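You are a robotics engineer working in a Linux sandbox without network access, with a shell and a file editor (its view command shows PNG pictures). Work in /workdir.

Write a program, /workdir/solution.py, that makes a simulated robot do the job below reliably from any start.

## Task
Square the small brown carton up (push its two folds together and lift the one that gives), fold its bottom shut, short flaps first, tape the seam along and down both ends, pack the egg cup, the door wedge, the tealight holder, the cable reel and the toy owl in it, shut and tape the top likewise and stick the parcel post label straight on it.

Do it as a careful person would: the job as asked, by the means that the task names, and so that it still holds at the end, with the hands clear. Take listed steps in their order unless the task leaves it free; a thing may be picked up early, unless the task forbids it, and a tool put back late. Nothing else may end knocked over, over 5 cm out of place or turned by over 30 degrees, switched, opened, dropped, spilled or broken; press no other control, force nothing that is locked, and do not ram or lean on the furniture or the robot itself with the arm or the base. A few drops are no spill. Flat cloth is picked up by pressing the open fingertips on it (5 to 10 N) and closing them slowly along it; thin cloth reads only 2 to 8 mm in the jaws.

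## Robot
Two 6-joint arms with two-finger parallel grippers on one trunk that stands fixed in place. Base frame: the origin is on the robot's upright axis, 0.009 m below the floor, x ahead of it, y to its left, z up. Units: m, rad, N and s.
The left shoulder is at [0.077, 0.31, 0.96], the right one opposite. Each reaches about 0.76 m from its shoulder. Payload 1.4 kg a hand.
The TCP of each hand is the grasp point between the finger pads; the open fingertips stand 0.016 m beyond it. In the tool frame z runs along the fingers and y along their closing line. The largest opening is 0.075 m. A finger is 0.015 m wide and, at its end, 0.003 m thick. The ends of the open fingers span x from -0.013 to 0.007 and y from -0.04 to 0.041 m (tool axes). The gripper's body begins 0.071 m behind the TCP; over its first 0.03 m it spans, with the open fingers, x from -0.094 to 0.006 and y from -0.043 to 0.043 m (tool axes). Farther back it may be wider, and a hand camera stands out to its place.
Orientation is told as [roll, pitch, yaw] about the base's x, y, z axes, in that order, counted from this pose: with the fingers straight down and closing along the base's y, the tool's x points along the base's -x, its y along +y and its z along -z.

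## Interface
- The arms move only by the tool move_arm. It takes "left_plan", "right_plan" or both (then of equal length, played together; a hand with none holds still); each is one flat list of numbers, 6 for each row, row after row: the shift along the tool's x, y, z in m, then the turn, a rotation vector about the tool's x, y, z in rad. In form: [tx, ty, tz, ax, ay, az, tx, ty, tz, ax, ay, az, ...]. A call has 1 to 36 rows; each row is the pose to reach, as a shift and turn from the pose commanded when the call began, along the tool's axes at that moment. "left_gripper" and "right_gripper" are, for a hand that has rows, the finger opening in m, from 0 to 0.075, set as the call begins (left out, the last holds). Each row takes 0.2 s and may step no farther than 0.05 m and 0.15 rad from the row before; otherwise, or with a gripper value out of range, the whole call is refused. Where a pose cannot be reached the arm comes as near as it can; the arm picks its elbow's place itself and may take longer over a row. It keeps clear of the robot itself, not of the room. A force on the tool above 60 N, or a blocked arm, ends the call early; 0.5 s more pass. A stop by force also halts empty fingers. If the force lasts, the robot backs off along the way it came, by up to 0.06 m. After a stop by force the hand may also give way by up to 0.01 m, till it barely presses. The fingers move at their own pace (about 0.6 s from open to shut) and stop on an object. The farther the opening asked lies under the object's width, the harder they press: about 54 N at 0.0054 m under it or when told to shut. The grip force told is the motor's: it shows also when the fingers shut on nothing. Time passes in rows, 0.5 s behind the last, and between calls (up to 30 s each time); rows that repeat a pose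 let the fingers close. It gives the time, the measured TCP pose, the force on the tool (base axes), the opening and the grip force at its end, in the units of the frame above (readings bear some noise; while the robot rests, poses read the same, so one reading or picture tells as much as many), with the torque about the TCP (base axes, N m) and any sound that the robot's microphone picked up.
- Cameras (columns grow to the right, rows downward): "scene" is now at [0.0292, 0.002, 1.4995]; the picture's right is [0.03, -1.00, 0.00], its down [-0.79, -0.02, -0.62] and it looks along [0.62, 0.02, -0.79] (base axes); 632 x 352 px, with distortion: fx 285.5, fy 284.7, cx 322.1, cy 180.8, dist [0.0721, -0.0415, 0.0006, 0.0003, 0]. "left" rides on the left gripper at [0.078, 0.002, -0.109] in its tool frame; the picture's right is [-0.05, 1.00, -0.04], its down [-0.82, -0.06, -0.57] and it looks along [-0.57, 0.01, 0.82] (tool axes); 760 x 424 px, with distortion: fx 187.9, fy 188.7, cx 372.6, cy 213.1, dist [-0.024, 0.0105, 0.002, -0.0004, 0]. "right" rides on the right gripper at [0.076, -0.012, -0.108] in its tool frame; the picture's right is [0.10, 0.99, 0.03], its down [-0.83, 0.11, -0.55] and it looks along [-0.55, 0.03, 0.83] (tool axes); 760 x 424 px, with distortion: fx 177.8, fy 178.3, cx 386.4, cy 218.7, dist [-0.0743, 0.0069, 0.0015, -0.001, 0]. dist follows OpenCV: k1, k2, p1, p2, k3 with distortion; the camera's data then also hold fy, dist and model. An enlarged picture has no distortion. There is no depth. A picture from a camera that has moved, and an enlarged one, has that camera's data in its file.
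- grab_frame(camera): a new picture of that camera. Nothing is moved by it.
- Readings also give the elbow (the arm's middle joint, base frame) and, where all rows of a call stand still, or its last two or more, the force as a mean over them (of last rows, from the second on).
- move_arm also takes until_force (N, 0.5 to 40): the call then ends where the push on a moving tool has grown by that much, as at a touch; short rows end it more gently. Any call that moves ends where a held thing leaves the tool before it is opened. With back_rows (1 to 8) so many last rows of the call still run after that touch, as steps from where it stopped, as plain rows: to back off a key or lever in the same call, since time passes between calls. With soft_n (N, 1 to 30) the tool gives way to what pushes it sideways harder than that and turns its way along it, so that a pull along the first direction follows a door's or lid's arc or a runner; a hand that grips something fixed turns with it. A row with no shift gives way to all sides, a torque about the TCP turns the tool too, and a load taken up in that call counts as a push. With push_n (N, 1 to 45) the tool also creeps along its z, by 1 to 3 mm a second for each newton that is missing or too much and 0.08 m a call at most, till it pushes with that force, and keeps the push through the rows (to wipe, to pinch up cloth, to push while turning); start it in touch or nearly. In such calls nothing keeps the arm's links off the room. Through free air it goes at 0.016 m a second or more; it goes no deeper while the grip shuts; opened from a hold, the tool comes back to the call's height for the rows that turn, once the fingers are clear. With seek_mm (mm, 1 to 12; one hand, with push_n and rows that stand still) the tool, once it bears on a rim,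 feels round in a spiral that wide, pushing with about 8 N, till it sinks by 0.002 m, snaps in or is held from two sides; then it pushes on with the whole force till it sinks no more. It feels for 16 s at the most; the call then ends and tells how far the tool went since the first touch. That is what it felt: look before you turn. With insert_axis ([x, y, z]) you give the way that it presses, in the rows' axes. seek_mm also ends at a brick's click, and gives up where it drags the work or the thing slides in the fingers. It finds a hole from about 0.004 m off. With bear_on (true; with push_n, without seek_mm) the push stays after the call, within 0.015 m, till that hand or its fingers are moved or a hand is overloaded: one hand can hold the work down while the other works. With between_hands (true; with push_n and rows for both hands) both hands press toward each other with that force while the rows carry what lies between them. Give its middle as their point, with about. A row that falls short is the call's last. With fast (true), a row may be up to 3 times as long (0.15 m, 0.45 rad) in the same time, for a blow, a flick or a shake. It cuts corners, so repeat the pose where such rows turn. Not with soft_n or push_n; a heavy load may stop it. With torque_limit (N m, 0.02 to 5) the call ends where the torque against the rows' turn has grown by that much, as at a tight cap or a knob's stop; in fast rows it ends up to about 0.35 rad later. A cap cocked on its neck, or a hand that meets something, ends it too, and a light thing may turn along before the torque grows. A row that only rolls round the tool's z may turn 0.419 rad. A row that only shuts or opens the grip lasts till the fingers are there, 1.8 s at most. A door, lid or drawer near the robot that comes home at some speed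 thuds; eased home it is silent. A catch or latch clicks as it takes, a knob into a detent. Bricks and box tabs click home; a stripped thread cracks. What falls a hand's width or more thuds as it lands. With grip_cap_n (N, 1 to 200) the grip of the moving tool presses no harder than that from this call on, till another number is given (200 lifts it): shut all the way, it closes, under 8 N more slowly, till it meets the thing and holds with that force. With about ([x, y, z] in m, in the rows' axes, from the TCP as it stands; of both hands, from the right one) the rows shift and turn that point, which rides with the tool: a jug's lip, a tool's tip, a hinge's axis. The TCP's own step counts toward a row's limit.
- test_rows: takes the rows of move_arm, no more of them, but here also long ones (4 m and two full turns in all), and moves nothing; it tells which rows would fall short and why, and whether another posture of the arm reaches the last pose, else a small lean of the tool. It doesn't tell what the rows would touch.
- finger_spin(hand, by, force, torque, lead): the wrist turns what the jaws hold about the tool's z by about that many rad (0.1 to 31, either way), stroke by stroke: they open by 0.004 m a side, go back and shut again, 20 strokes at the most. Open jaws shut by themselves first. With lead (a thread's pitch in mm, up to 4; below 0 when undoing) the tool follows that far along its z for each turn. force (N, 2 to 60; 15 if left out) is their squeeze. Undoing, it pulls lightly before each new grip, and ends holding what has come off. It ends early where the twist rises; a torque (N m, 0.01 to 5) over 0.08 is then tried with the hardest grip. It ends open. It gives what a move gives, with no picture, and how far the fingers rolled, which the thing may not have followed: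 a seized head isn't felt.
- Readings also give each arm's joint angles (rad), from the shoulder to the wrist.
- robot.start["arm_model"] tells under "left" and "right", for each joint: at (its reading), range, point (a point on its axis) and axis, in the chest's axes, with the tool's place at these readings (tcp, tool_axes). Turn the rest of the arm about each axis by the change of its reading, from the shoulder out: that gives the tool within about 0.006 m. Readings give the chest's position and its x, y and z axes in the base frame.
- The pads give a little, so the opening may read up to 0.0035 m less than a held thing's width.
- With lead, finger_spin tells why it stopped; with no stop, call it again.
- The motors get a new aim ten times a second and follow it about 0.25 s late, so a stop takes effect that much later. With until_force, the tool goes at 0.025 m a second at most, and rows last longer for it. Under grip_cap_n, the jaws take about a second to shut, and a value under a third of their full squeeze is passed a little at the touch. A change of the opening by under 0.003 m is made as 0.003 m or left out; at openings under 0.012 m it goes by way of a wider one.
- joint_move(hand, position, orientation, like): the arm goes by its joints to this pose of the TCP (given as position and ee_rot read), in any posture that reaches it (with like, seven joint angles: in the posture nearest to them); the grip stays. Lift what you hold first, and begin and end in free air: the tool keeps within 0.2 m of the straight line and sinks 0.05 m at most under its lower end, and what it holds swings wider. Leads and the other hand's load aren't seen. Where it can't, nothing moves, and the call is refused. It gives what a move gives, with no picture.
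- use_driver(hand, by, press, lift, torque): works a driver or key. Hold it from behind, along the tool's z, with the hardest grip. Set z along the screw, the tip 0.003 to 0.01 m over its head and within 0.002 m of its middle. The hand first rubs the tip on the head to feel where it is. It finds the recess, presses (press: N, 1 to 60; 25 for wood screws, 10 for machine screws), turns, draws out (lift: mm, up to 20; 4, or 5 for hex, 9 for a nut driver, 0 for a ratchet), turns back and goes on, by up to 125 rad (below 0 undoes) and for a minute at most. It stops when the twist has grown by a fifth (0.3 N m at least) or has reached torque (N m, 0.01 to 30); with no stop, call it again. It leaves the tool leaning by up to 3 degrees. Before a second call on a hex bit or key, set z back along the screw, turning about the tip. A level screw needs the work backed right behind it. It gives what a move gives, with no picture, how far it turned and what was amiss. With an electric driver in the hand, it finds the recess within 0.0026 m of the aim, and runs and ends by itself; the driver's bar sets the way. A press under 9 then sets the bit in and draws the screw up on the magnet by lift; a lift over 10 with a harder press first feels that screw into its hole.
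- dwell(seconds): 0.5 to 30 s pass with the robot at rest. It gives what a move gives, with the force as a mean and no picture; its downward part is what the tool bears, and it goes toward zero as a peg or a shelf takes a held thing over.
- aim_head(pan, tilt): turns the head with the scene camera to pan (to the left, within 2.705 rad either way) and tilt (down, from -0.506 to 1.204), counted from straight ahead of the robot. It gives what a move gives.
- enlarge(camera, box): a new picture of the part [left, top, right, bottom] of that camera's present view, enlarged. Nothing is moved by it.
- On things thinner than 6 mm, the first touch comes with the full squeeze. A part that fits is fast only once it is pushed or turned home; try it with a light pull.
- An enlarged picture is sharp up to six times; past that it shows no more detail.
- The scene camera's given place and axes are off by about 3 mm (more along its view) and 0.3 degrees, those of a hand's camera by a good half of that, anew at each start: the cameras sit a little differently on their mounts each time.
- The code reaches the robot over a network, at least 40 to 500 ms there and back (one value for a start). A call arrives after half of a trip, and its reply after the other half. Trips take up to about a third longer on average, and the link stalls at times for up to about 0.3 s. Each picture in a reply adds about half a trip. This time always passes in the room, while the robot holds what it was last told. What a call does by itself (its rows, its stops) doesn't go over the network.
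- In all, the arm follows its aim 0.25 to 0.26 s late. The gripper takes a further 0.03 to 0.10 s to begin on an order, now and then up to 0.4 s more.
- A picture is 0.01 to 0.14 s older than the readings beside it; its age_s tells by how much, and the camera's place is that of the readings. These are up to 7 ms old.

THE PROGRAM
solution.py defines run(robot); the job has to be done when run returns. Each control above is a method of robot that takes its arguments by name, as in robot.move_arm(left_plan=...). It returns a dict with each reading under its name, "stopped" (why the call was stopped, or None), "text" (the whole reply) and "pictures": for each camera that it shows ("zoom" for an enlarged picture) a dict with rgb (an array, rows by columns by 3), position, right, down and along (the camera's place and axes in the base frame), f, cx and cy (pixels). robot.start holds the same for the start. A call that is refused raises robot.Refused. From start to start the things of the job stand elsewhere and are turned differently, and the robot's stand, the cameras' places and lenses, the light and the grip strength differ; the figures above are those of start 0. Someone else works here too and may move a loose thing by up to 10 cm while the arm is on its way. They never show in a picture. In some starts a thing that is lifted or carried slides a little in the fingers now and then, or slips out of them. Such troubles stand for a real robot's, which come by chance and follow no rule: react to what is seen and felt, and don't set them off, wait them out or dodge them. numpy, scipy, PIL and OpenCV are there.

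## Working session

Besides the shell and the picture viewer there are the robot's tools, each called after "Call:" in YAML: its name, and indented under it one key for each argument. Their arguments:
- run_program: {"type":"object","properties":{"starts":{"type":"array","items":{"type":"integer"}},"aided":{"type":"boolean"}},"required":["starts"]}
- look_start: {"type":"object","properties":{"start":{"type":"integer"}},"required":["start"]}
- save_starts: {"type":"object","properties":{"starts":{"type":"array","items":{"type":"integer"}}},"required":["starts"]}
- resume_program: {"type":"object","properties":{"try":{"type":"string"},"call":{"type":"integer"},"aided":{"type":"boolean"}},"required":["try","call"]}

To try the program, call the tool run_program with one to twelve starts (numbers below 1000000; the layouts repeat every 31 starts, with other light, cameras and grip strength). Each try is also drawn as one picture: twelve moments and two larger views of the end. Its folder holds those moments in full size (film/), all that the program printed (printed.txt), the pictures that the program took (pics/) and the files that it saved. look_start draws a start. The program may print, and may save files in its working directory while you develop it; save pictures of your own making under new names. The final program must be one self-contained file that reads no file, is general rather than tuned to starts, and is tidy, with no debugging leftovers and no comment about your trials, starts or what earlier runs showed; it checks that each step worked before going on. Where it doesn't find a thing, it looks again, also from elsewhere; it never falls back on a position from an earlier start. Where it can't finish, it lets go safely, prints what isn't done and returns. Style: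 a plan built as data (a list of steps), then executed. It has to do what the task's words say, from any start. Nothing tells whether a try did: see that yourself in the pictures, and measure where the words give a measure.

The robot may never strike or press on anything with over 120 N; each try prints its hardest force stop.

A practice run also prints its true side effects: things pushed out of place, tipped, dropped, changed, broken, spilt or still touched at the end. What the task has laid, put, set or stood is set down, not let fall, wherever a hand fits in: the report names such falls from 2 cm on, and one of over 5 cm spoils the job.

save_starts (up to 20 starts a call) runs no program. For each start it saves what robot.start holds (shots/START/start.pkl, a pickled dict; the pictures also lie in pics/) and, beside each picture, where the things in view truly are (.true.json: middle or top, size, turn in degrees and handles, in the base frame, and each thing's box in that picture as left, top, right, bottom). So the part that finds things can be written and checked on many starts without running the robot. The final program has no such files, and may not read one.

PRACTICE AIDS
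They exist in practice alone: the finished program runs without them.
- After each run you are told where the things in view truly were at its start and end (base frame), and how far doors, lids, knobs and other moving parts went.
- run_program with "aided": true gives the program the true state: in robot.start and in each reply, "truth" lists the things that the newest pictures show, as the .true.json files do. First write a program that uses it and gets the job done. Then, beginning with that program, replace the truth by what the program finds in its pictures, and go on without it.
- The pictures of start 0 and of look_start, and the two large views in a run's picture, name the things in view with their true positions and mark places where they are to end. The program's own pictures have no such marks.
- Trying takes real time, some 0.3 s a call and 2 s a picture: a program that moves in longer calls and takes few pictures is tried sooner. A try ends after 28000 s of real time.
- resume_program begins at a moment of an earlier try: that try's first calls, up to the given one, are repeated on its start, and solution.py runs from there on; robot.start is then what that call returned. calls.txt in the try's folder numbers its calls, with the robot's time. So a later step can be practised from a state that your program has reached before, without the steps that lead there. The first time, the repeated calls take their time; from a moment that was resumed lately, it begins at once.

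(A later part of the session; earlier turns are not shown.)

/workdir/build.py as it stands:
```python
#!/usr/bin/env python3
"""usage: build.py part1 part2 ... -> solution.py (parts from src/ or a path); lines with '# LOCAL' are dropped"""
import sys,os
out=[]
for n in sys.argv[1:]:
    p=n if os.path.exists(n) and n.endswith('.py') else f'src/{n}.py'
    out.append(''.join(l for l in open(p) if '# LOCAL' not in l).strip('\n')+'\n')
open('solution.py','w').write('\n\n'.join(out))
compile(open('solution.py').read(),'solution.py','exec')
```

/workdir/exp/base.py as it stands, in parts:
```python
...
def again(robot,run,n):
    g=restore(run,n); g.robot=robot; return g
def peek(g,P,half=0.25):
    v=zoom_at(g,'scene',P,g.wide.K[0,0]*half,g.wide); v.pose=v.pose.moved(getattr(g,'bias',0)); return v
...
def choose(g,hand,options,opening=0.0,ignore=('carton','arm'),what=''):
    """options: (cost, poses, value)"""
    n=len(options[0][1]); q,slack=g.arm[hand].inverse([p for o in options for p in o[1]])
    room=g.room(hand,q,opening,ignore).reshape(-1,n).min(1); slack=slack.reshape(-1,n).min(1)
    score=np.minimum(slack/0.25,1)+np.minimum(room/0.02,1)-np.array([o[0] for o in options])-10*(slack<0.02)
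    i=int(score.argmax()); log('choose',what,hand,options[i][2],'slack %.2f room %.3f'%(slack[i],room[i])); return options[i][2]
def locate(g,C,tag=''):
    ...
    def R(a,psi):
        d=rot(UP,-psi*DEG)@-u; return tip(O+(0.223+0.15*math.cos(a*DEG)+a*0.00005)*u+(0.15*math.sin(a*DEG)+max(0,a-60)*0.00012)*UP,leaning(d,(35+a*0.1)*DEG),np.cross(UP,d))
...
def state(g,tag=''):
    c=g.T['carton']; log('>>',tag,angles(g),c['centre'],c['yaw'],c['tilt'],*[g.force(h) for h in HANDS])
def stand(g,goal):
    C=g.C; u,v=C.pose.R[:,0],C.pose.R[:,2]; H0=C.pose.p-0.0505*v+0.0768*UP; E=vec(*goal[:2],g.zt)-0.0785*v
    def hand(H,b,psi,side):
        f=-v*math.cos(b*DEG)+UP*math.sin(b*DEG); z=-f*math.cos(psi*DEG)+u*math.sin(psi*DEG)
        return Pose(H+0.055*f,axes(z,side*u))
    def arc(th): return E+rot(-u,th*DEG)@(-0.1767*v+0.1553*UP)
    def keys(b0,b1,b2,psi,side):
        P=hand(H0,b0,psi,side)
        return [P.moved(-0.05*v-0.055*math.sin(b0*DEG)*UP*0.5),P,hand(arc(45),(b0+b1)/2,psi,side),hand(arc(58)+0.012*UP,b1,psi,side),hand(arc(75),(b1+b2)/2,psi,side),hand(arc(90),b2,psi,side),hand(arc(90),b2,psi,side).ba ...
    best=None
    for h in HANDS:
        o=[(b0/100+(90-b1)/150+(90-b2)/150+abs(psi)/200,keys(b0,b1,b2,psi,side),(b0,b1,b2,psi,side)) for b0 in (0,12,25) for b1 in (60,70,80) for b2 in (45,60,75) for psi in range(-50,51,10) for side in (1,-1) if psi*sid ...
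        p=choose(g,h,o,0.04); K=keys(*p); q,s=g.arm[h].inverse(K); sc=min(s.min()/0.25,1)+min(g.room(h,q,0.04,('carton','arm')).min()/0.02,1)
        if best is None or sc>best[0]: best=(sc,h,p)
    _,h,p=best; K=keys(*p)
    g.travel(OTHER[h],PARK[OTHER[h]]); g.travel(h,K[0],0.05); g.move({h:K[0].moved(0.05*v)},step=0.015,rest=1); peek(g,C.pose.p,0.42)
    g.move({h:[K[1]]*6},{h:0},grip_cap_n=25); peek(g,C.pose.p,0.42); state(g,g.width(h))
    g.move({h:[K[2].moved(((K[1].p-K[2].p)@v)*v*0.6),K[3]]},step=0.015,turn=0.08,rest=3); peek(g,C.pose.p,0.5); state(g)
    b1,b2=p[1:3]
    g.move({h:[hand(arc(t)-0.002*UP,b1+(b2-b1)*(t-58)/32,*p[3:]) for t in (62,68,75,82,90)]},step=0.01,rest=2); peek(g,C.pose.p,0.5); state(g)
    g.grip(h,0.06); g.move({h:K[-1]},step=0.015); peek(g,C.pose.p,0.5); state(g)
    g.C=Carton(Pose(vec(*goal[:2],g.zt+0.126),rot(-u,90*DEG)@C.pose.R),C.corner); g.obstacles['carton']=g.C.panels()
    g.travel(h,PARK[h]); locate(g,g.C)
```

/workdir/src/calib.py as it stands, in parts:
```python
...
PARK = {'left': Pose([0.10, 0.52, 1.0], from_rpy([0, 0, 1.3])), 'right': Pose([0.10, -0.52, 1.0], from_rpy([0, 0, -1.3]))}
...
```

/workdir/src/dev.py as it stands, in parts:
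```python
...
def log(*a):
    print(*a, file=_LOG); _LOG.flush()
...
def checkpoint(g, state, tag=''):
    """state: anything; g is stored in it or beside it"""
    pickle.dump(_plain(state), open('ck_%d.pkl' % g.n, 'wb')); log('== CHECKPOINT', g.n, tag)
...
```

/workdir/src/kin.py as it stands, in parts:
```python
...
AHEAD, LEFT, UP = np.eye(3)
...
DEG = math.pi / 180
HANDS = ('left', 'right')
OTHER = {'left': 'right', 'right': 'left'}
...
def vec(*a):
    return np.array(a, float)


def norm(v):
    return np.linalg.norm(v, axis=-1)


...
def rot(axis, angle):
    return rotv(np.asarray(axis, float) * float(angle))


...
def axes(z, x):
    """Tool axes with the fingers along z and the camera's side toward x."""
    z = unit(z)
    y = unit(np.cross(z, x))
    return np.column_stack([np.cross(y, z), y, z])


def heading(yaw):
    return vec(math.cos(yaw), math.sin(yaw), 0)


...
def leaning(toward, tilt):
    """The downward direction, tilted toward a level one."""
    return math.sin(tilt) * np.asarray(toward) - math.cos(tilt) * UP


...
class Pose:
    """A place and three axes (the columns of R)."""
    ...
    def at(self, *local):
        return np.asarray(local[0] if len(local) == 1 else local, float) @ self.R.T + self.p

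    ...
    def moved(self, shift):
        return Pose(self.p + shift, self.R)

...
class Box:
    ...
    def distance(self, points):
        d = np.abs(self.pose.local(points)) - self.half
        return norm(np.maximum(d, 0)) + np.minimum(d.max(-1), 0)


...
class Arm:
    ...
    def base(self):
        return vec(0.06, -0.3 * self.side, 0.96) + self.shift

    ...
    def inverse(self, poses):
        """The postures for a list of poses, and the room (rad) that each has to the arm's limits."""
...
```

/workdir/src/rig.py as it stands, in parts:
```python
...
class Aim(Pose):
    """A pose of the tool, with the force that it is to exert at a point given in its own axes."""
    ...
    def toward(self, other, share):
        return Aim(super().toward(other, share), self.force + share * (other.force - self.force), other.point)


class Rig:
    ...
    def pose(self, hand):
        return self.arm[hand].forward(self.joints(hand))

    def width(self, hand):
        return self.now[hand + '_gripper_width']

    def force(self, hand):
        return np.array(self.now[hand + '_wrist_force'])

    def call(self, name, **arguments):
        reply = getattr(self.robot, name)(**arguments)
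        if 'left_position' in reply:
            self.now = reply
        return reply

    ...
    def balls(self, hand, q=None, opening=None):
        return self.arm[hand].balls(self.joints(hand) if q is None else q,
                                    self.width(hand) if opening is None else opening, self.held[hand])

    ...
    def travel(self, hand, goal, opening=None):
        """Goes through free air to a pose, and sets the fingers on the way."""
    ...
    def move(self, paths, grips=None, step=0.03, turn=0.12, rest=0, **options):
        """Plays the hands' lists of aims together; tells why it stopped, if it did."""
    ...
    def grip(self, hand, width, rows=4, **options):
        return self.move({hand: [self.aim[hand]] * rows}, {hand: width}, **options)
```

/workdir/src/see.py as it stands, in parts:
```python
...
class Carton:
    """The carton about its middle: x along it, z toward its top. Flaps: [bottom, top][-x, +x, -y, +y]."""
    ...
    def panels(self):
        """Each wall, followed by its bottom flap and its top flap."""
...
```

```bash
cd /workdir && ./lg; ALL=1 ./zs - 3 420
```

```text
runs/023_start6
choose  left (25, 70, 60, 50, -1) slack 0.34 room 0.015
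choose  right (25, 60, 60, 20, 1) slack 0.38 room 0.020
>> 0.0143 bbf:-1 btf:0 bw:89 fbf:0 ftf:0? lbf:1 ltf:0 lw:90 rbf:0 rtf:0 rw:90 [0.428, -0.19, 0.756] -86.0 5 [-0.2  0.  -0.6] [-1.   0.1 -1.3]
>>  bbf:-3 btf:0 bw:89 fbf:0 ftf:0? lbf:1 ltf:0? lw:90 rbf:0 rtf:0? rw:90 [0.296, -0.194, 0.848] -85.0 55 [-0.3 -0.4 -1.6] [-1.6  0.2 -1. ]
>>  bbf:30 btf:0 bw:90 fbf:0 ftf:0? lbf:1 ltf:0? lw:89 rbf:0 rtf:0? rw:89 [0.361, -0.188, 0.871] -85.0 89 [ 0.9 -0.5 -1. ] [-0.4 -0.6  3.3]
>>  bbf:11 btf:0 bw:90 fbf:0 ftf:0? lbf:0 ltf:0? lw:89 rbf:0 rtf:0? rw:89 [0.328, -0.183, 0.871] -86.0 90 [ 0.   1.  -0.6] [1.5 1.1 0.4]
locate  [ 0.4023 -0.1769  0.8718] yaw -85.8 corner 89.7 [-1.  0. 11. -0.  0.  1. -2.  2.] 0.94 | front [ 0.3257 -0.1821  0.8716] [0.328, -0.183, 0.871] -86.0 bbf:11 btf:0 bw:90 fbf:0 ftf:0? lbf:0 ltf:0? lw:89 rbf:0 rtf:0 rw:89
== CHECKPOINT 106 stood
6
```

View /workdir/tmp/a.png

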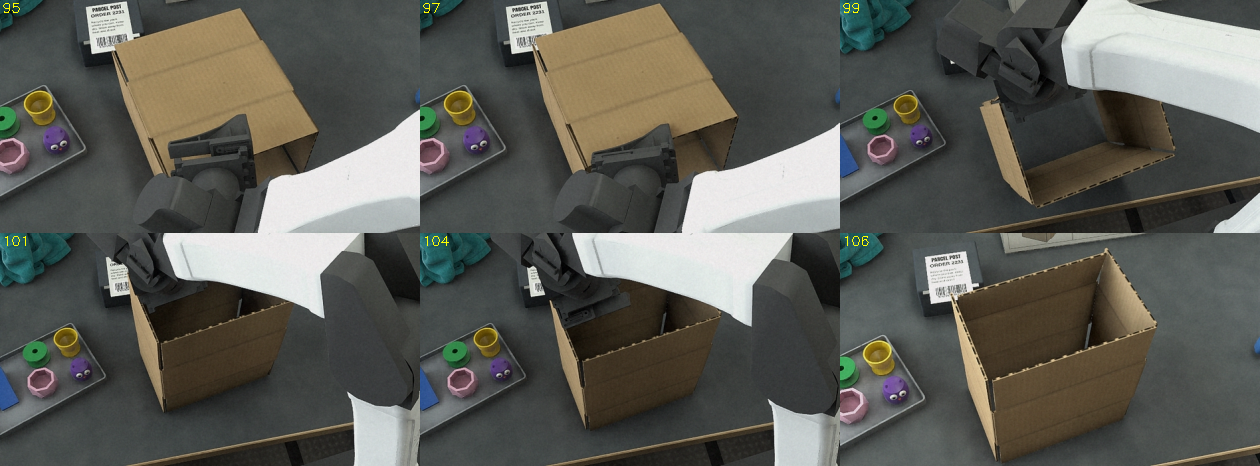

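```bash
cd /workdir
cat >> exp/base.py <<'E'
def with_flaps(C,end,d):
    f=C.flaps.copy()
    for i,a in d.items(): f[end,i]=a*DEG
    return Carton(C.pose,C.corner,f)
def on_flap(C,end,i,a,r=0.058,along=0.0,gap=0.0):
    b=with_flaps(C,end,{i:a}).panels()[3*i+1+end]
    return b.pose.at(along,-(0.00175+0.006+gap),(2*end-1)*(r-0.0378)),b.pose.R[:,1]
def ball_pose(p,R): return Pose(p-0.011*R[:,2],R)
TURNS=[axes(z,rot(z,r*DEG)@-heading(a*DEG)) for a in range(-120,121,15) for t in (10,25,40,55,70,85) for z in [leaning(heading(a*DEG),t*DEG)] for r in range(-90,91,30)]
def orient(g,hand,points,scenes,opening=0.0,cost=lambda R:0,turns=TURNS,ignore=('carton','arm')):
    slack=np.full(len(turns),9.); room=slack.copy()
    for p,boxes in zip(points,scenes):
        q,s=g.arm[hand].inverse([ball_pose(p,R) for R in turns]); slack=np.minimum(slack,s)
        m,r=g.balls(hand,q,opening); k=[i for i in range(len(r)) if i not in (0,1,9,10)]
        room=np.minimum(room,np.minimum(g.room(hand,q,opening,ignore),np.min([(b.distance(m[:,k])-r[k]).min(1) for b in boxes],0)))
    sc=np.minimum(slack/0.25,1)+np.minimum(room/0.012,1)-np.array([cost(R) for R in turns])-10*(slack<0.02)
    i=int(sc.argmax()); log('orient',hand,Pose(points[0],turns[i]),'slack %.2f room %.3f'%(slack[i],room[i])); return turns[i]
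def fold(g,end,jobs,upto,holds=(1,)):
    C=g.C; P={}
    for h,(i,al) in jobs.items():
        a0=C.flaps[end,i]/DEG
        sc=lambda a: with_flaps(C,end,{j:a for j,_ in jobs.values()}).panels()
        R0=orient(g,h,[on_flap(C,end,i,a0,along=al,gap=0.015)[0],on_flap(C,end,i,30,along=al)[0],on_flap(C,end,i,50,along=al)[0]],[sc(a0),sc(30),sc(50)])
        R1=orient(g,h,[on_flap(C,end,i,a,along=al)[0] for a in (60,90,upto)],[sc(a) for a in (60,90,upto)],cost=lambda R:norm(R-R0).sum()/4)
        P[h]=lambda a,gap=0,i=i,R0=R0,R1=R1,al=al: ball_pose(on_flap(C,end,i,a,along=al,gap=gap)[0],Pose([0,0,0],R0).toward(Pose([0,0,0],R1),np.clip((a-35)/55,0,1)).R)
        g.travel(h,P[h](a0,0.015),0)
    return P
E
cat > exp/e8.py <<'E'
def run(robot):
    g=again(robot,'023',106); C=g.C
    P=fold(g,0,{'left':(0,0),'right':(1,0)},125)
    def go(A,gap=0): g.move({h:[P[h](a,gap) for a in A] for h in P},step=0.012,rest=2); state(g,A[-1])
    pk=lambda: peek(g,C.pose.p+0.05*UP,0.42)
    pk(); go([0,15,30]); go([45,60]); pk(); go([75,90]); pk(); go([70,50,40],0.01); pk();state(g); go([60,80,100,125]); pk(); go([100,80,60],0.01); g.call('dwell',seconds=10); pk(); state(g)
    checkpoint(g,g,'short')
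E
./build.py kin rig see calib dev exp/base.py exp/e8.py
```

```text
(no output)
```

Call:
resume_program:
  try: "023_start6"
  call: 106
  aided: true

```text
start 6: the program ran to its end; ended at 383 s after 16 calls; force stops 0; side effects: order box left bottom is still touched; order box right bottom is still touched; picture: runs/024_start6/film.png
truly, at the start (base frame, m): small brown carton middle [0.425, -0.142, 0.747], turned -108.0 degrees; egg cup middle [0.553, 0.073, 0.771], turned -117.0 degrees; small brown carton inside top [0.382, -0.128, 0.823], turned -108.0 degrees; door wedge middle [0.495, 0.215, 0.765], turned -164.0 degrees; tealight holder middle [0.479, 0.135, 0.765], turned 154.0 degrees; cable reel middle [0.552, 0.139, 0.762], turned 97.0 degrees; toy owl middle [0.485, 0.058, 0.77], turned -80.0 degrees; parcel post label middle [0.663, -0.077, 0.82], turned -96.0 degrees; small brown carton left bottom flap middle [0.354, -0.083, 0.753], turned to 0.0 degrees (shut 90.0, open 0.0); small brown carton front bottom flap middle [0.34, -0.115, 0.747], turned to 0.0 degrees (shut 90.0, open 0.0); small brown carton left wall middle [0.435, -0.108, 0.753], turned to 2.0 degrees (shut 90.0, open 0.0); small brown carton back bottom flap middle [0.295, -0.258, 0.756], turned to 0.0 degrees (shut 90.0, open 0.0); small brown carton back wall middle [0.379, -0.285, 0.756], turned to 178.0 degrees (shut 90.0, open 0.0); small brown carton right bottom flap middle [0.288, -0.292, 0.749], turned to -0.0 degrees (shut 90.0, open 0.0); small brown carton left top flap middle [0.516, -0.134, 0.753], turned to 0.0 degrees (shut 90.0, open 0.0); small brown carton front top flap middle [0.509, -0.168, 0.747], turned to 0.0 degrees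 (shut 90.0, open 0.0)
truly, at the end (base frame, m): small brown carton middle [0.343, -0.197, 0.871], turned -82.0 degrees; egg cup middle [0.555, 0.074, 0.771], turned -117.0 degrees; small brown carton inside top [0.419, -0.187, 0.916], turned -82.0 degrees; door wedge middle [0.497, 0.215, 0.765], turned -164.0 degrees; tealight holder middle [0.481, 0.135, 0.765], turned 155.0 degrees; cable reel middle [0.554, 0.14, 0.762], turned 97.0 degrees; toy owl middle [0.488, 0.058, 0.77], turned -80.0 degrees; parcel post label middle [0.663, -0.077, 0.82], turned -96.0 degrees; small brown carton left bottom flap middle [0.404, -0.071, 0.956], turned to 1.5 degrees (shut 90.0, open 0.0); small brown carton right bottom flap middle [0.432, -0.29, 0.956], turned to 3.2 degrees (shut 90.0, open 0.0); small brown carton left wall middle [0.403, -0.07, 0.871], turned to 94.5 degrees (shut 90.0, open 0.0); small brown carton right wall middle [0.433, -0.292, 0.871], turned to 94.5 degrees (shut 90.0, open 0.0); small brown carton front bottom flap middle [0.343, -0.197, 0.96], turned to 0.1 degrees (shut 90.0, open 0.0); small brown carton back bottom flap middle [0.486, -0.166, 0.959], turned to 11.8 degrees (shut 90.0, open 0.0); small brown carton left top flap middle [0.403, -0.069, 0.786], turned to -0.8 degrees (shut 90.0, open 0.0); small brown carton back wall middle [0.493, -0.165, 0.871], turned to 85.5 degrees (shut 90.0, open 0.0)
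truly, parts that move: small brown carton left bottom flap turns from 90 (shut) to 0 (open) degrees: 0 at the start, -0.8 to 2.4 on the way, 1.5 at the end; small brown carton front bottom flap turns from 90 (shut) to 0 (open) degrees: 0 at the start, 0 to 0.1 on the way, 0.1 at the end; small brown carton left wall turns from 90 (shut) to 0 (open) degrees: 2 at the start, 2 to 94.5 on the way, 94.5 at the end; small brown carton back bottom flap turns from 90 (shut) to 0 (open) degrees: 0 at the start, -3.6 to 30.9 on the way, 11.8 at the end; small brown carton back wall turns from 90 (shut) to 0 (open) degrees: 178 at the start, 85.5 to 178 on the way, 85.5 at the end; small brown carton right bottom flap turns from 90 (shut) to 0 (open) degrees: -0 at the start, -0 to 3.2 on the way, 3.2 at the end; small brown carton left top flap turns from 90 (shut) to 0 (open) degrees: 0 at the start, -0.8 to 0 on the way, -0.8 at the end; small brown carton front top flap turns from 90 (shut) to 0 (open) degrees: 0 at the start, 0 to 1.5 on the way, 1.5 at the end
```

```bash
cd /workdir && ./lg; ALL=1 ./zs - 3 420
```

```text
runs/024_start6
orient left [0.3921 -0.0413 0.9762 | 22.8 -33.8 -142.0] slack 0.29 room 0.016
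orient left [0.3969 -0.1116 0.9545 | 22.8 -33.8 -142.0] slack 0.29 room 0.001
orient right [0.4118 -0.3109 0.9770 | 10.0 0.0 -75.0] slack 0.33 room 0.013
orient right [0.4071 -0.2419 0.9546 | 5.0 -8.6 -75.4] slack 0.34 room 0.009
>> 30 bbf:11 btf:0? bw:90 fbf:0 ftf:1 lbf:2 ltf:0 lw:89 rbf:2 rtf:0? rw:89 [0.33, -0.183, 0.871] -85.0 90 [-2.2  7.6  0.7] [ 0.9 -7.3  2.7]
>> 60 bbf:11 btf:0? bw:89 fbf:0 ftf:1? lbf:2 ltf:0 lw:90 rbf:2 rtf:0? rw:90 [0.338, -0.184, 0.871] -85.0 90 [-1.9 15.4  6.5] [ -0.9 -13.5  10.5]
>> 90 bbf:11 btf:0? bw:89 fbf:0 ftf:1? lbf:2 ltf:0 lw:90 rbf:2 rtf:0? rw:90 [0.348, -0.184, 0.87] -85.0 90 [ 0.  19.6 13. ] [ -1.7 -14.6  18.2]
>> 40 bbf:11 btf:0? bw:88 fbf:0 ftf:1? lbf:2 ltf:0 lw:91 rbf:2 rtf:0? rw:91 [0.332, -0.187, 0.872] -85.0 90 [1.9 4.5 1.7] [-0.1 -6.7  0. ]
>>  bbf:11 btf:0? bw:88 fbf:0 ftf:1? lbf:2 ltf:0 lw:91 rbf:2 rtf:0? rw:91 [0.332, -0.187, 0.872] -85.0 90 [1.9 4.5 1.7] [-0.1 -6.7  0. ]
>> 125 bbf:11 btf:0? bw:86 fbf:0 ftf:1? lbf:1 ltf:0 lw:93 rbf:3 rtf:0? rw:93 [0.367, -0.2, 0.87] -81.0 91 [-4.4 20.5 13.6] [ -3.3 -15.8  23.6]
>> 60 bbf:11 btf:0? bw:85 fbf:0 ftf:1? lbf:1 ltf:0 lw:94 rbf:3 rtf:0? rw:94 [0.343, -0.197, 0.871] -82.0 90 [-2.4 11.2  0.5] [  1.8 -10.6   1.7]
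>>  bbf:11 btf:0? bw:85 fbf:0 ftf:1? lbf:1 ltf:0 lw:94 rbf:3 rtf:0? rw:94 [0.343, -0.197, 0.871] -82.0 90 [-1.9 11.8  0.6] [  2.  -10.5   1.5]
== CHECKPOINT 122 short
6
```

View /workdir/tmp/a.png

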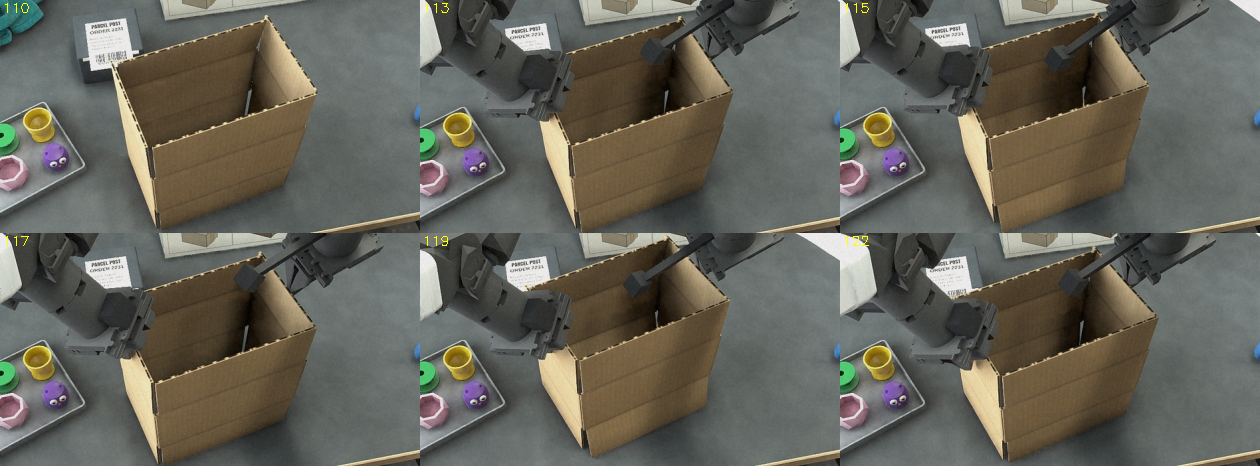

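```bash
cd /workdir
cat > exp/e8.py <<'E'
def spread(g):
    C=g.C; P={}
    for h,i,al in (('left',2,-0.04),('right',3,0.0)):
        a0=C.flaps[0,i]/DEG; pt=lambda a,gap=0,i=i,al=al: on_flap(C,0,i,a,r=0.06,along=al,gap=-0.0155-gap)[0]
        R=orient(g,h,[pt(a0,0.012),pt(-10)],[C.panels(),with_flaps(C,0,{i:-10}).panels()],ignore=('carton',))
        P[h]=lambda a,gap=0,R=R,pt=pt: ball_pose(pt(a,gap),R)
        g.travel(h,P[h](a0,0.012).moved(0.03*UP),0); g.move({h:P[h](a0,0.012)})
    for a in (0,-15,-25):
        g.move({h:P[h](a) for h in P},step=0.008,rest=2); peek(g,C.pose.p+0.05*UP,0.42); state(g,a)
    g.move({h:[P[h](0,0.01),P[h](0,0.01).moved(0.03*UP)] for h in P},step=0.01); peek(g,C.pose.p+0.05*UP,0.42); state(g)
    for h in HANDS: g.travel(h,PARK[h])
    locate(g,g.C)
def run(robot):
    g=again(robot,'023',106); spread(g); C=g.C; checkpoint(g,g,'spread')
    P=fold(g,0,{'left':(0,0),'right':(1,0)},125)
    def go(A,gap=0): g.move({h:[P[h](a,gap) for a in A] for h in P},step=0.012,rest=2); state(g,A[-1])
    pk=lambda: peek(g,C.pose.p+0.05*UP,0.42)
    go([0,15,30]); go([45,60]); pk(); go([75,90]); pk(); go([70,50,30],0.01); pk();state(g); go([60,80,100,125]); pk(); go([100,80,50],0.01); g.call('dwell',seconds=10); pk(); state(g)
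    checkpoint(g,g,'short')
E
./build.py kin rig see calib dev exp/base.py exp/e8.py
```

```text
(no output)
```

Call:
resume_program:
  try: "023_start6"
  call: 106
  aided: true

```text
start 6: the program ran to its end; ended at 420 s after 30 calls; force stops 0; side effects: order box back bottom is still touched; picture: runs/025_start6/film.png
truly, at the start (base frame, m): small brown carton middle [0.425, -0.142, 0.747], turned -108.0 degrees; egg cup middle [0.553, 0.073, 0.771], turned -117.0 degrees; small brown carton inside top [0.382, -0.128, 0.823], turned -108.0 degrees; door wedge middle [0.495, 0.215, 0.765], turned -164.0 degrees; tealight holder middle [0.479, 0.135, 0.765], turned 154.0 degrees; cable reel middle [0.552, 0.139, 0.762], turned 97.0 degrees; toy owl middle [0.485, 0.058, 0.77], turned -80.0 degrees; parcel post label middle [0.663, -0.077, 0.82], turned -96.0 degrees; small brown carton left bottom flap middle [0.354, -0.083, 0.753], turned to 0.0 degrees (shut 90.0, open 0.0); small brown carton front bottom flap middle [0.34, -0.115, 0.747], turned to 0.0 degrees (shut 90.0, open 0.0); small brown carton left wall middle [0.435, -0.108, 0.753], turned to 2.0 degrees (shut 90.0, open 0.0); small brown carton back bottom flap middle [0.295, -0.258, 0.756], turned to 0.0 degrees (shut 90.0, open 0.0); small brown carton back wall middle [0.379, -0.285, 0.756], turned to 178.0 degrees (shut 90.0, open 0.0); small brown carton right bottom flap middle [0.288, -0.292, 0.749], turned to -0.0 degrees (shut 90.0, open 0.0); small brown carton left top flap middle [0.516, -0.134, 0.753], turned to 0.0 degrees (shut 90.0, open 0.0); small brown carton front top flap middle [0.509, -0.168, 0.747], turned to 0.0 degrees (shut 90.0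, open 0.0)
truly, at the end (base frame, m): small brown carton middle [0.288, -0.119, 0.871], turned -64.0 degrees; egg cup middle [0.555, 0.074, 0.771], turned -117.0 degrees; small brown carton inside top [0.356, -0.086, 0.918], turned -64.0 degrees; door wedge middle [0.497, 0.215, 0.765], turned -164.0 degrees; tealight holder middle [0.481, 0.135, 0.765], turned 155.0 degrees; cable reel middle [0.554, 0.14, 0.762], turned 97.0 degrees; toy owl middle [0.488, 0.058, 0.77], turned -80.0 degrees; parcel post label middle [0.663, -0.077, 0.82], turned -96.0 degrees; small brown carton back bottom flap middle [0.433, -0.134, 0.962], turned to 9.5 degrees (shut 90.0, open 0.0); small brown carton right bottom flap middle [0.41, -0.228, 0.958], turned to -2.4 degrees (shut 90.0, open 0.0); small brown carton back wall middle [0.44, -0.131, 0.874], turned to 121.2 degrees (shut 90.0, open 0.0); small brown carton right wall middle [0.412, -0.225, 0.873], turned to 58.8 degrees (shut 90.0, open 0.0); small brown carton left bottom flap middle [0.314, -0.024, 0.958], turned to -1.4 degrees (shut 90.0, open 0.0); small brown carton front bottom flap middle [0.285, -0.12, 0.96], turned to -1.3 degrees (shut 90.0, open 0.0); small brown carton left wall middle [0.316, -0.024, 0.873], turned to 58.8 degrees (shut 90.0, open 0.0); small brown carton back top flap middle [0.439, -0.131, 0.786], turned to 5.5 degrees (shut 90.0, open 0.0)
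truly, parts that move: small brown carton left bottom flap turns from 90 (shut) to 0 (open) degrees: 0 at the start, -1.7 to 3 on the way, -1.4 at the end; small brown carton front bottom flap turns from 90 (shut) to 0 (open) degrees: 0 at the start, -2.3 to 0.1 on the way, -1.3 at the end; small brown carton left wall turns from 90 (shut) to 0 (open) degrees: 2 at the start, 2 to 94.2 on the way, 58.8 at the end; small brown carton back bottom flap turns from 90 (shut) to 0 (open) degrees: 0 at the start, 0 to 11.8 on the way, 9.5 at the end; small brown carton back wall turns from 90 (shut) to 0 (open) degrees: 178 at the start, 85.8 to 178 on the way, 121.2 at the end; small brown carton right bottom flap turns from 90 (shut) to 0 (open) degrees: -0 at the start, -6.8 to 2.3 on the way, -2.4 at the end; small brown carton left top flap turns from 90 (shut) to 0 (open) degrees: 0 at the start, 0 to 0.2 on the way, 0.2 at the end; small brown carton front top flap turns from 90 (shut) to 0 (open) degrees: 0 at the start, 0 to 1.5 on the way, 1.1 at the end
```

```bash
cd /workdir && ./lg; ALL=1 ./zs - 4 316
```

```text
runs/025_start6
orient left [0.4453 -0.1339 0.9778 | 35.5 -45.2 -75.2] slack 0.43 room 0.014
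orient right [0.3448 -0.1806 0.9823 | 25.0 0.0 -15.0] slack 0.39 room 0.000
>> 0 bbf:9 btf:0 bw:90 fbf:0 ftf:1 lbf:0 ltf:0? lw:89 rbf:0 rtf:0? rw:89 [0.325, -0.182, 0.871] -87.0 90 [-2.1  1.3 -0.3] [ 1.6  0.4 -0.3]
>> -15 bbf:7 btf:0? bw:89 fbf:-2 ftf:1 lbf:0 ltf:0? lw:91 rbf:0 rtf:0? rw:91 [0.316, -0.184, 0.871] -108.0 90 [-2.4  1.   0.3] [ 2.5 -0.6 -0.4]
>> -25 bbf:7 btf:0? bw:85 fbf:-1 ftf:1 lbf:-1 ltf:0 lw:94 rbf:0 rtf:0? rw:94 [0.311, -0.174, 0.871] -118.0 90 [-2.8  2.1 -0.4] [ 1.1 -0.6 -0.2]
>>  bbf:8 btf:0? bw:87 fbf:-1 ftf:1 lbf:-1 ltf:0 lw:92 rbf:0 rtf:0? rw:92 [0.316, -0.167, 0.871] -117.0 90 [-1.4  1.8 -1.1] [-1.1 -0.1 -2. ]
locate  [ 0.4016 -0.1762  0.8716] yaw -111.5 corner 96.8 [-1. -0.  8. -0.  1.  3. -2.  1.] 0.66 | front [ 0.3275 -0.1565  0.8715] [0.328, -0.156, 0.871] -111.0 bbf:8 btf:0? bw:88 fbf:-1 ftf:1 lbf:-1 ltf:0 lw:92 rbf:0 rtf:0 rw:92
== CHECKPOINT 121 spread
orient left [0.4484 -0.0490 0.9762 | 35.5 -45.2 -150.2] slack 0.33 room 0.019
orient left [0.4305 -0.1170 0.9544 | -0.0 -40.0 -75.0] slack 0.28 room 0.004
orient right [0.3551 -0.3024 0.9765 | 10.0 0.0 -90.0] slack 0.37 room 0.013
orient right [0.3727 -0.2354 0.9543 | 10.0 0.0 -90.0] slack 0.40 room 0.002
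>> 30 bbf:8 btf:0? bw:91 fbf:-1 ftf:1 lbf:2 ltf:0 lw:88 rbf:2 rtf:0 rw:88 [0.334, -0.143, 0.871] -112.0 90 [-0.5  6.  -1. ] [-3.4 -6.5  4.6]
>> 60 bbf:8 btf:0? bw:95 fbf:-1 ftf:1 lbf:2 ltf:0 lw:84 rbf:1 rtf:0 rw:84 [0.345, -0.136, 0.871] -113.0 90 [ 3.  12.7  2.4] [ -5.6 -12.1  14.9]
>> 90 bbf:8 btf:0? bw:96 fbf:-1 ftf:1? lbf:3 ltf:0 lw:83 rbf:1 rtf:0? rw:83 [0.367, -0.141, 0.871] -113.0 91 [ 3.4 16.   5.7] [ -8.5 -16.3  21.8]
>> 30 bbf:8 btf:0? bw:117 fbf:-1 ftf:1? lbf:1 ltf:0 lw:62 rbf:-1 rtf:-1 rw:62 [0.296, -0.115, 0.871] -89.0 90 [-0.9  0.4 -0.6] [-2.   0.8 -0.5]
>>  bbf:8 btf:0? bw:117 fbf:-1 ftf:1? lbf:1 ltf:0 lw:62 rbf:-1 rtf:-1 rw:62 [0.296, -0.115, 0.871] -89.0 90 [-0.9  0.4 -0.6] [-2.   0.8 -0.5]
>> 125 bbf:9 btf:10 bw:153 fbf:-1 ftf:1? lbf:0 ltf:0 lw:62 rbf:-6 rtf:-7 rw:26 [0.326, -0.084, 0.871] -67.0 91 [-0.3  5.8 12.3] [-0.8 -0.3  7.9]
>> 50 bbf:9 btf:5 bw:121 fbf:-1 ftf:1? lbf:-1 ltf:0? lw:58 rbf:-2 rtf:-1 rw:58 [0.288, -0.119, 0.871] -64.0 89 [-0.2  0.  -0.5] [-0.7  1.  -0.5]
>>  bbf:9 btf:5 bw:121 fbf:-1 ftf:1? lbf:-1 ltf:0? lw:58 rbf:-2 rtf:-1 rw:58 [0.288, -0.119, 0.871] -64.0 89 [ 1.3 -0.3 -0.5] [-0.2  0.1  0.4]
== CHECKPOINT 136 short
10
```

View /workdir/tmp/a.png

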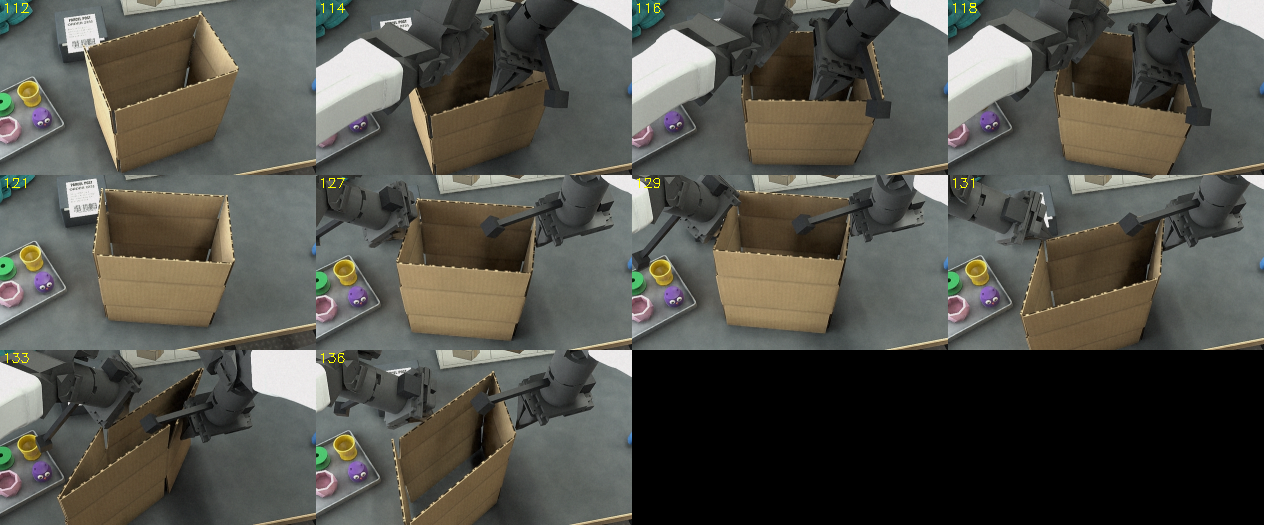

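```bash
cd /workdir && python3 - <<'E'
s=open('exp/base.py').read()
i=s.index('def stand('); j=s.index('def with_flaps')
s=s[:i]+'''def stand(g,goal):
    C=g.C; u,v=C.pose.R[:,0],C.pose.R[:,2]; E0=C.pose.p+0.1262*v-0.0785*UP; E1=vec(*goal[:2],g.zt)-0.0785*v
    def hand(E,th,b,psi,side,off=0):
        f=-v*math.cos(b*DEG)+UP*math.sin(b*DEG); z=-f*math.cos(psi*DEG)+u*math.sin(psi*DEG)
        return Pose(E+rot(-u,th*DEG)@(-0.234*v+(0.1553+off)*UP),axes(z,side*u))
    def keys(b0,b1,psi,side):
        P=hand(E0,0,b0,psi,side); Q=hand(E1,90,b1,psi,side)
        return [P.moved(-0.05*v),P,hand(E0-0.08*v,b0,b0,psi,side).moved(0.005*UP),hand((E0+2*E1)/3,45,45,psi,side).moved(0.01*UP),hand(E1,b1,b1,psi,side).moved(0.012*UP),Q,Q.moved(0.045*UP)]
    best=None
    for h in HANDS:
        o=[(b0/100+(90-b1)/100+abs(psi)/200,keys(b0,b1,psi,side),(b0,b1,psi,side)) for b0 in (0,12,25) for b1 in (60,65,70,80) for psi in range(-50,51,10) for side in (1,-1) if psi*side<=20]
        p=choose(g,h,o,0.04); K=keys(*p); q,s=g.arm[h].inverse(K); sc=min(s.min()/0.25,1)+min(g.room(h,q,0.04,('carton','arm')).min()/0.02,1)
        if best is None or sc>best[0]: best=(sc,h,p)
    _,h,p=best; K=keys(*p)
    g.travel(OTHER[h],PARK[OTHER[h]]); g.travel(h,K[0],0.05); g.move({h:K[1]},step=0.015,rest=1)
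    g.move({h:[K[1]]*6},{h:0},grip_cap_n=25); state(g,g.width(h))
    g.move({h:K[2:5]},step=0.015,turn=0.08,rest=3); peek(g,C.pose.p,0.5); state(g,g.width(h))
    g.move({h:K[4].moved(-0.012*UP)},step=0.005,rest=1); g.grip(h,0.05); peek(g,C.pose.p,0.5); state(g)
    g.move({h:[hand(E1,t,*p[1:]) for t in np.linspace(p[1],90,5)]},step=0.01,rest=2); peek(g,C.pose.p,0.5); state(g)
    g.move({h:K[-1]},step=0.015); state(g)
    g.C=Carton(Pose(vec(*goal[:2],g.zt+0.126),rot(-u,90*DEG)@C.pose.R),C.corner); g.obstacles['carton']=g.C.panels()
    g.travel(h,PARK[h]); locate(g,g.C)
'''+s[j:]
open('exp/base.py','w').write(s)
E
cat > exp/e8.py <<'E'
def run(robot):
    g=again(robot,'021',90); stand(g,g.C.pose.p); C=g.C; checkpoint(g,g,'stood')
    P=fold(g,0,{'left':(0,0),'right':(1,0)},125)
    def go(A,gap=0): g.move({h:[P[h](a,gap) for a in A] for h in P},step=0.012,rest=2); state(g,A[-1])
    pk=lambda: peek(g,C.pose.p+0.05*UP,0.42)
    go([0,15,30])
    if abs(g.force('left')[1])>6: return
    go([45,60]); pk(); go([75,90]); pk(); go([70,50,30],0.01); pk();state(g); go([60,80,100,125]); pk(); go([100,80,50],0.01); g.call('dwell',seconds=10); pk(); state(g)
    checkpoint(g,g,'short')
E
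./build.py kin rig see calib dev exp/base.py exp/e8.py
```

```text
(no output)
```

Call:
resume_program:
  try: "021_start6"
  call: 90
  aided: true

```text
start 6: the program ran to its end; ended at 391 s after 31 calls; force stops 0; side effects: none; picture: runs/026_start6/film.png
truly, at the start (base frame, m): small brown carton middle [0.425, -0.142, 0.747], turned -108.0 degrees; egg cup middle [0.553, 0.073, 0.771], turned -117.0 degrees; small brown carton inside top [0.382, -0.128, 0.823], turned -108.0 degrees; door wedge middle [0.495, 0.215, 0.765], turned -164.0 degrees; tealight holder middle [0.479, 0.135, 0.765], turned 154.0 degrees; cable reel middle [0.552, 0.139, 0.762], turned 97.0 degrees; toy owl middle [0.485, 0.058, 0.77], turned -80.0 degrees; parcel post label middle [0.663, -0.077, 0.82], turned -96.0 degrees; small brown carton left bottom flap middle [0.354, -0.083, 0.753], turned to 0.0 degrees (shut 90.0, open 0.0); small brown carton front bottom flap middle [0.34, -0.115, 0.747], turned to 0.0 degrees (shut 90.0, open 0.0); small brown carton left wall middle [0.435, -0.108, 0.753], turned to 2.0 degrees (shut 90.0, open 0.0); small brown carton back bottom flap middle [0.295, -0.258, 0.756], turned to 0.0 degrees (shut 90.0, open 0.0); small brown carton back wall middle [0.379, -0.285, 0.756], turned to 178.0 degrees (shut 90.0, open 0.0); small brown carton right bottom flap middle [0.288, -0.292, 0.749], turned to -0.0 degrees (shut 90.0, open 0.0); small brown carton left top flap middle [0.516, -0.134, 0.753], turned to 0.0 degrees (shut 90.0, open 0.0); small brown carton front top flap middle [0.509, -0.168, 0.747], turned to 0.0 degrees (shut 90.0, open 0.0)
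truly, at the end (base frame, m): small brown carton middle [0.354, -0.183, 0.871], turned -85.0 degrees; egg cup middle [0.555, 0.074, 0.771], turned -117.0 degrees; small brown carton inside top [0.43, -0.176, 0.916], turned -85.0 degrees; door wedge middle [0.497, 0.215, 0.765], turned -164.0 degrees; tealight holder middle [0.481, 0.135, 0.765], turned 155.0 degrees; cable reel middle [0.554, 0.14, 0.762], turned 97.0 degrees; toy owl middle [0.488, 0.058, 0.77], turned -80.0 degrees; parcel post label middle [0.663, -0.077, 0.82], turned -96.0 degrees; small brown carton left bottom flap middle [0.422, -0.097, 0.943], turned to 49.8 degrees (shut 90.0, open 0.0); small brown carton right bottom flap middle [0.439, -0.258, 0.939], turned to 57.7 degrees (shut 90.0, open 0.0); small brown carton left wall middle [0.421, -0.068, 0.871], turned to 87.5 degrees (shut 90.0, open 0.0); small brown carton back bottom flap middle [0.508, -0.175, 0.96], turned to -1.2 degrees (shut 90.0, open 0.0); small brown carton front bottom flap middle [0.354, -0.183, 0.96], turned to 0.1 degrees (shut 90.0, open 0.0); small brown carton back wall middle [0.507, -0.175, 0.871], turned to 92.5 degrees (shut 90.0, open 0.0); small brown carton left top flap middle [0.421, -0.068, 0.786], turned to -0.0 degrees (shut 90.0, open 0.0); small brown carton right top flap middle [0.44, -0.291, 0.786], turned to 0.0 degrees (shut 90.0, open 0.0)
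truly, parts that move: small brown carton left bottom flap turns from 90 (shut) to 0 (open) degrees: 0 at the start, 0 to 95.4 on the way, 49.8 at the end; small brown carton front bottom flap turns from 90 (shut) to 0 (open) degrees: 0 at the start, 0 to 0.1 on the way, 0.1 at the end; small brown carton left wall turns from 90 (shut) to 0 (open) degrees: 2 at the start, 2 to 92.4 on the way, 87.5 at the end; small brown carton back bottom flap turns from 90 (shut) to 0 (open) degrees: 0 at the start, -15.9 to 0 on the way, -1.2 at the end; small brown carton back wall turns from 90 (shut) to 0 (open) degrees: 178 at the start, 87.6 to 178 on the way, 92.5 at the end; small brown carton right bottom flap turns from 90 (shut) to 0 (open) degrees: -0 at the start, -0 to 109.7 on the way, 57.7 at the end; small brown carton left top flap turns from 90 (shut) to 0 (open) degrees: 0 at the start, 0 to 0 on the way, -0 at the end; small brown carton front top flap turns from 90 (shut) to 0 (open) degrees: 0 at the start, 0 to 1.7 on the way, 1.7 at the end
```

```bash
cd /workdir && ./lg; ALL=1 ./zs - 4 316
```

```text
runs/026_start6
choose  left (25, 60, 50, -1) slack 0.04 room 0.001
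choose  right (25, 65, 20, 1) slack 0.28 room 0.007
>> 0.0034 bbf:-15 btf:0 bw:88 fbf:0 ftf:0? lbf:1 ltf:0 lw:91 rbf:0 rtf:0 rw:91 [0.431, -0.192, 0.747] -87.0 0 [ 0.   0.2 -1.2] [ 0.6 -0.7  3.8]
>> 0.0031 bbf:-3 btf:0 bw:89 fbf:0 ftf:0? lbf:1 ltf:0 lw:90 rbf:0 rtf:0 rw:90 [0.302, -0.19, 0.857] -85.0 61 [ 0.7 -0.8 -0.3] [-0.8 -0.6 -2.2]
>>  bbf:-1 btf:0 bw:91 fbf:0 ftf:0? lbf:1 ltf:0? lw:88 rbf:0 rtf:0? rw:88 [0.313, -0.187, 0.861] -84.0 67 [ 0.5  0.4 -0.7] [-0.1  0.5  1. ]
>>  bbf:-1 btf:0 bw:92 fbf:0 ftf:0? lbf:1 ltf:0? lw:88 rbf:0 rtf:0? rw:88 [0.355, -0.182, 0.871] -85.0 90 [-0.1 -0.5 -1.2] [-0.5 -0.8 -0.3]
>>  bbf:-1 btf:0 bw:92 fbf:0 ftf:0? lbf:1 ltf:0? lw:88 rbf:0 rtf:0? rw:88 [0.355, -0.182, 0.871] -85.0 90 [ 0.7  0.5 -1.9] [-0.8 -1.1 -1.4]
locate  [ 0.4306 -0.1776  0.8719] yaw -84.8 corner 88.1 [ 1.  1. -2. -1. -0.  1.  0.  2.] 0.95 | front [ 0.354  -0.1822  0.8716] [0.355, -0.182, 0.871] -85.0 bbf:-1 btf:0 bw:92 fbf:0 ftf:0? lbf:1 ltf:0? lw:88 rbf:0 rtf:0 rw:88
== CHECKPOINT 106 stood
orient left [0.4188 -0.0443 0.9771 | 35.5 -45.2 -150.2] slack 0.42 room 0.020
orient left [0.4229 -0.1125 0.9545 | -0.0 -40.0 -75.0] slack 0.34 room 0.004
orient right [0.4418 -0.3109 0.9773 | 10.0 0.0 -75.0] slack 0.29 room 0.013
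orient right [0.4378 -0.2425 0.9547 | 5.0 -8.6 -75.4] slack 0.30 room 0.009
>> 30 bbf:-1 btf:0 bw:92 fbf:0 ftf:1 lbf:15 ltf:0 lw:87 rbf:11 rtf:0? rw:87 [0.355, -0.181, 0.871] -85.0 90 [-2.6  5.   0.5] [ 1.2 -3.9  2.2]
>> 60 bbf:-1 btf:0? bw:92 fbf:0 ftf:1 lbf:47 ltf:0 lw:87 rbf:37 rtf:0? rw:87 [0.356, -0.181, 0.871] -85.0 90 [-1.2  4.7  2.9] [ 0.  -3.7  3. ]
>> 90 bbf:-1 btf:0? bw:92 fbf:0 ftf:1? lbf:68 ltf:0 lw:87 rbf:72 rtf:0 rw:87 [0.356, -0.181, 0.871] -85.0 90 [-1.8  6.9  2.7] [-0.1 -3.6  3.4]
>> 30 bbf:-1 btf:0? bw:92 fbf:0 ftf:1? lbf:35 ltf:0 lw:87 rbf:37 rtf:0 rw:87 [0.355, -0.182, 0.871] -84.0 90 [-0.6  0.5 -0.1] [ 0.6 -0.1  0.2]
>>  bbf:-1 btf:0? bw:92 fbf:0 ftf:1? lbf:35 ltf:0 lw:87 rbf:37 rtf:0 rw:87 [0.355, -0.182, 0.871] -84.0 90 [-0.6  0.5 -0.1] [ 0.6 -0.1  0.2]
>> 125 bbf:-1 btf:0? bw:92 fbf:0 ftf:1? lbf:95 ltf:0 lw:87 rbf:109 rtf:0 rw:87 [0.357, -0.182, 0.871] -84.0 90 [-0.6  1.   4.5] [-0.4 -1.8  4.4]
>> 50 bbf:-1 btf:0? bw:92 fbf:0 ftf:1? lbf:49 ltf:0 lw:87 rbf:57 rtf:0 rw:87 [0.354, -0.183, 0.871] -85.0 90 [ 0.2 -0.5  0.3] [-0.2  0.2 -1.5]
>>  bbf:-1 btf:0? bw:92 fbf:0 ftf:1? lbf:49 ltf:0 lw:87 rbf:57 rtf:0 rw:87 [0.354, -0.183, 0.871] -85.0 90 [-0.4 -0.8 -0.1] [-0.2  0.9 -0.6]
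== CHECKPOINT 121 short
9
```

View /workdir/tmp/a.png

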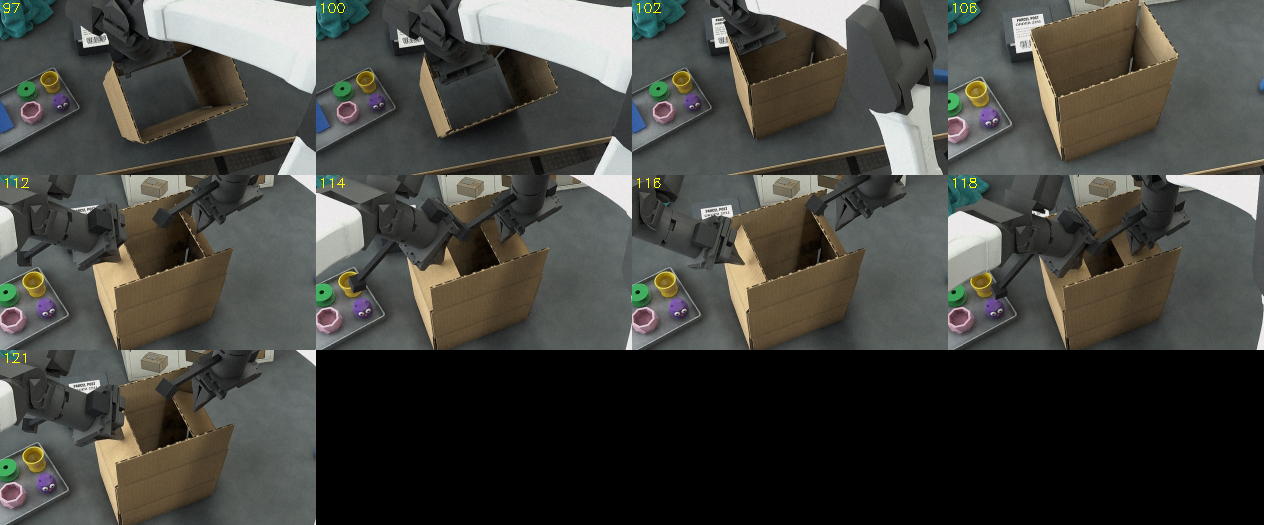

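```bash
cd /workdir
cat > exp/e8.py <<'E'
def run(robot):
    g=again(robot,'026',121); C=g.C; C.flaps[0,:2]=50*DEG; g.obstacles['carton']=C.panels()
    P=fold(g,0,{'left':(0,0),'right':(1,0)},140)
    I={'left':0,'right':1}
    def go(A,gap=0,F=4.5): g.move({h:[Aim(P[h](a,gap),F*on_flap(C,0,I[h],a)[1]) for a in A] for h in P},step=0.012,rest=2); state(g,A[-1])
    pk=lambda: peek(g,C.pose.p+0.05*UP,0.42)
    go([60],0,0);go([80,100,120]); go([135]); go([150]); pk(); go([120,100,80,60],0.005,0); pk(); state(g)
    for k in (1,2):
        go([90,110,130,150]); [g.call('dwell',seconds=30) for _ in range(k)]; state(g); go([120,100,80,60],0.005,0); pk(); state(g)
    g.call('dwell',seconds=30); state(g)
    checkpoint(g,g,'short')
E
./build.py kin rig see calib dev exp/base.py exp/e8.py
```

```text
(no output)
```

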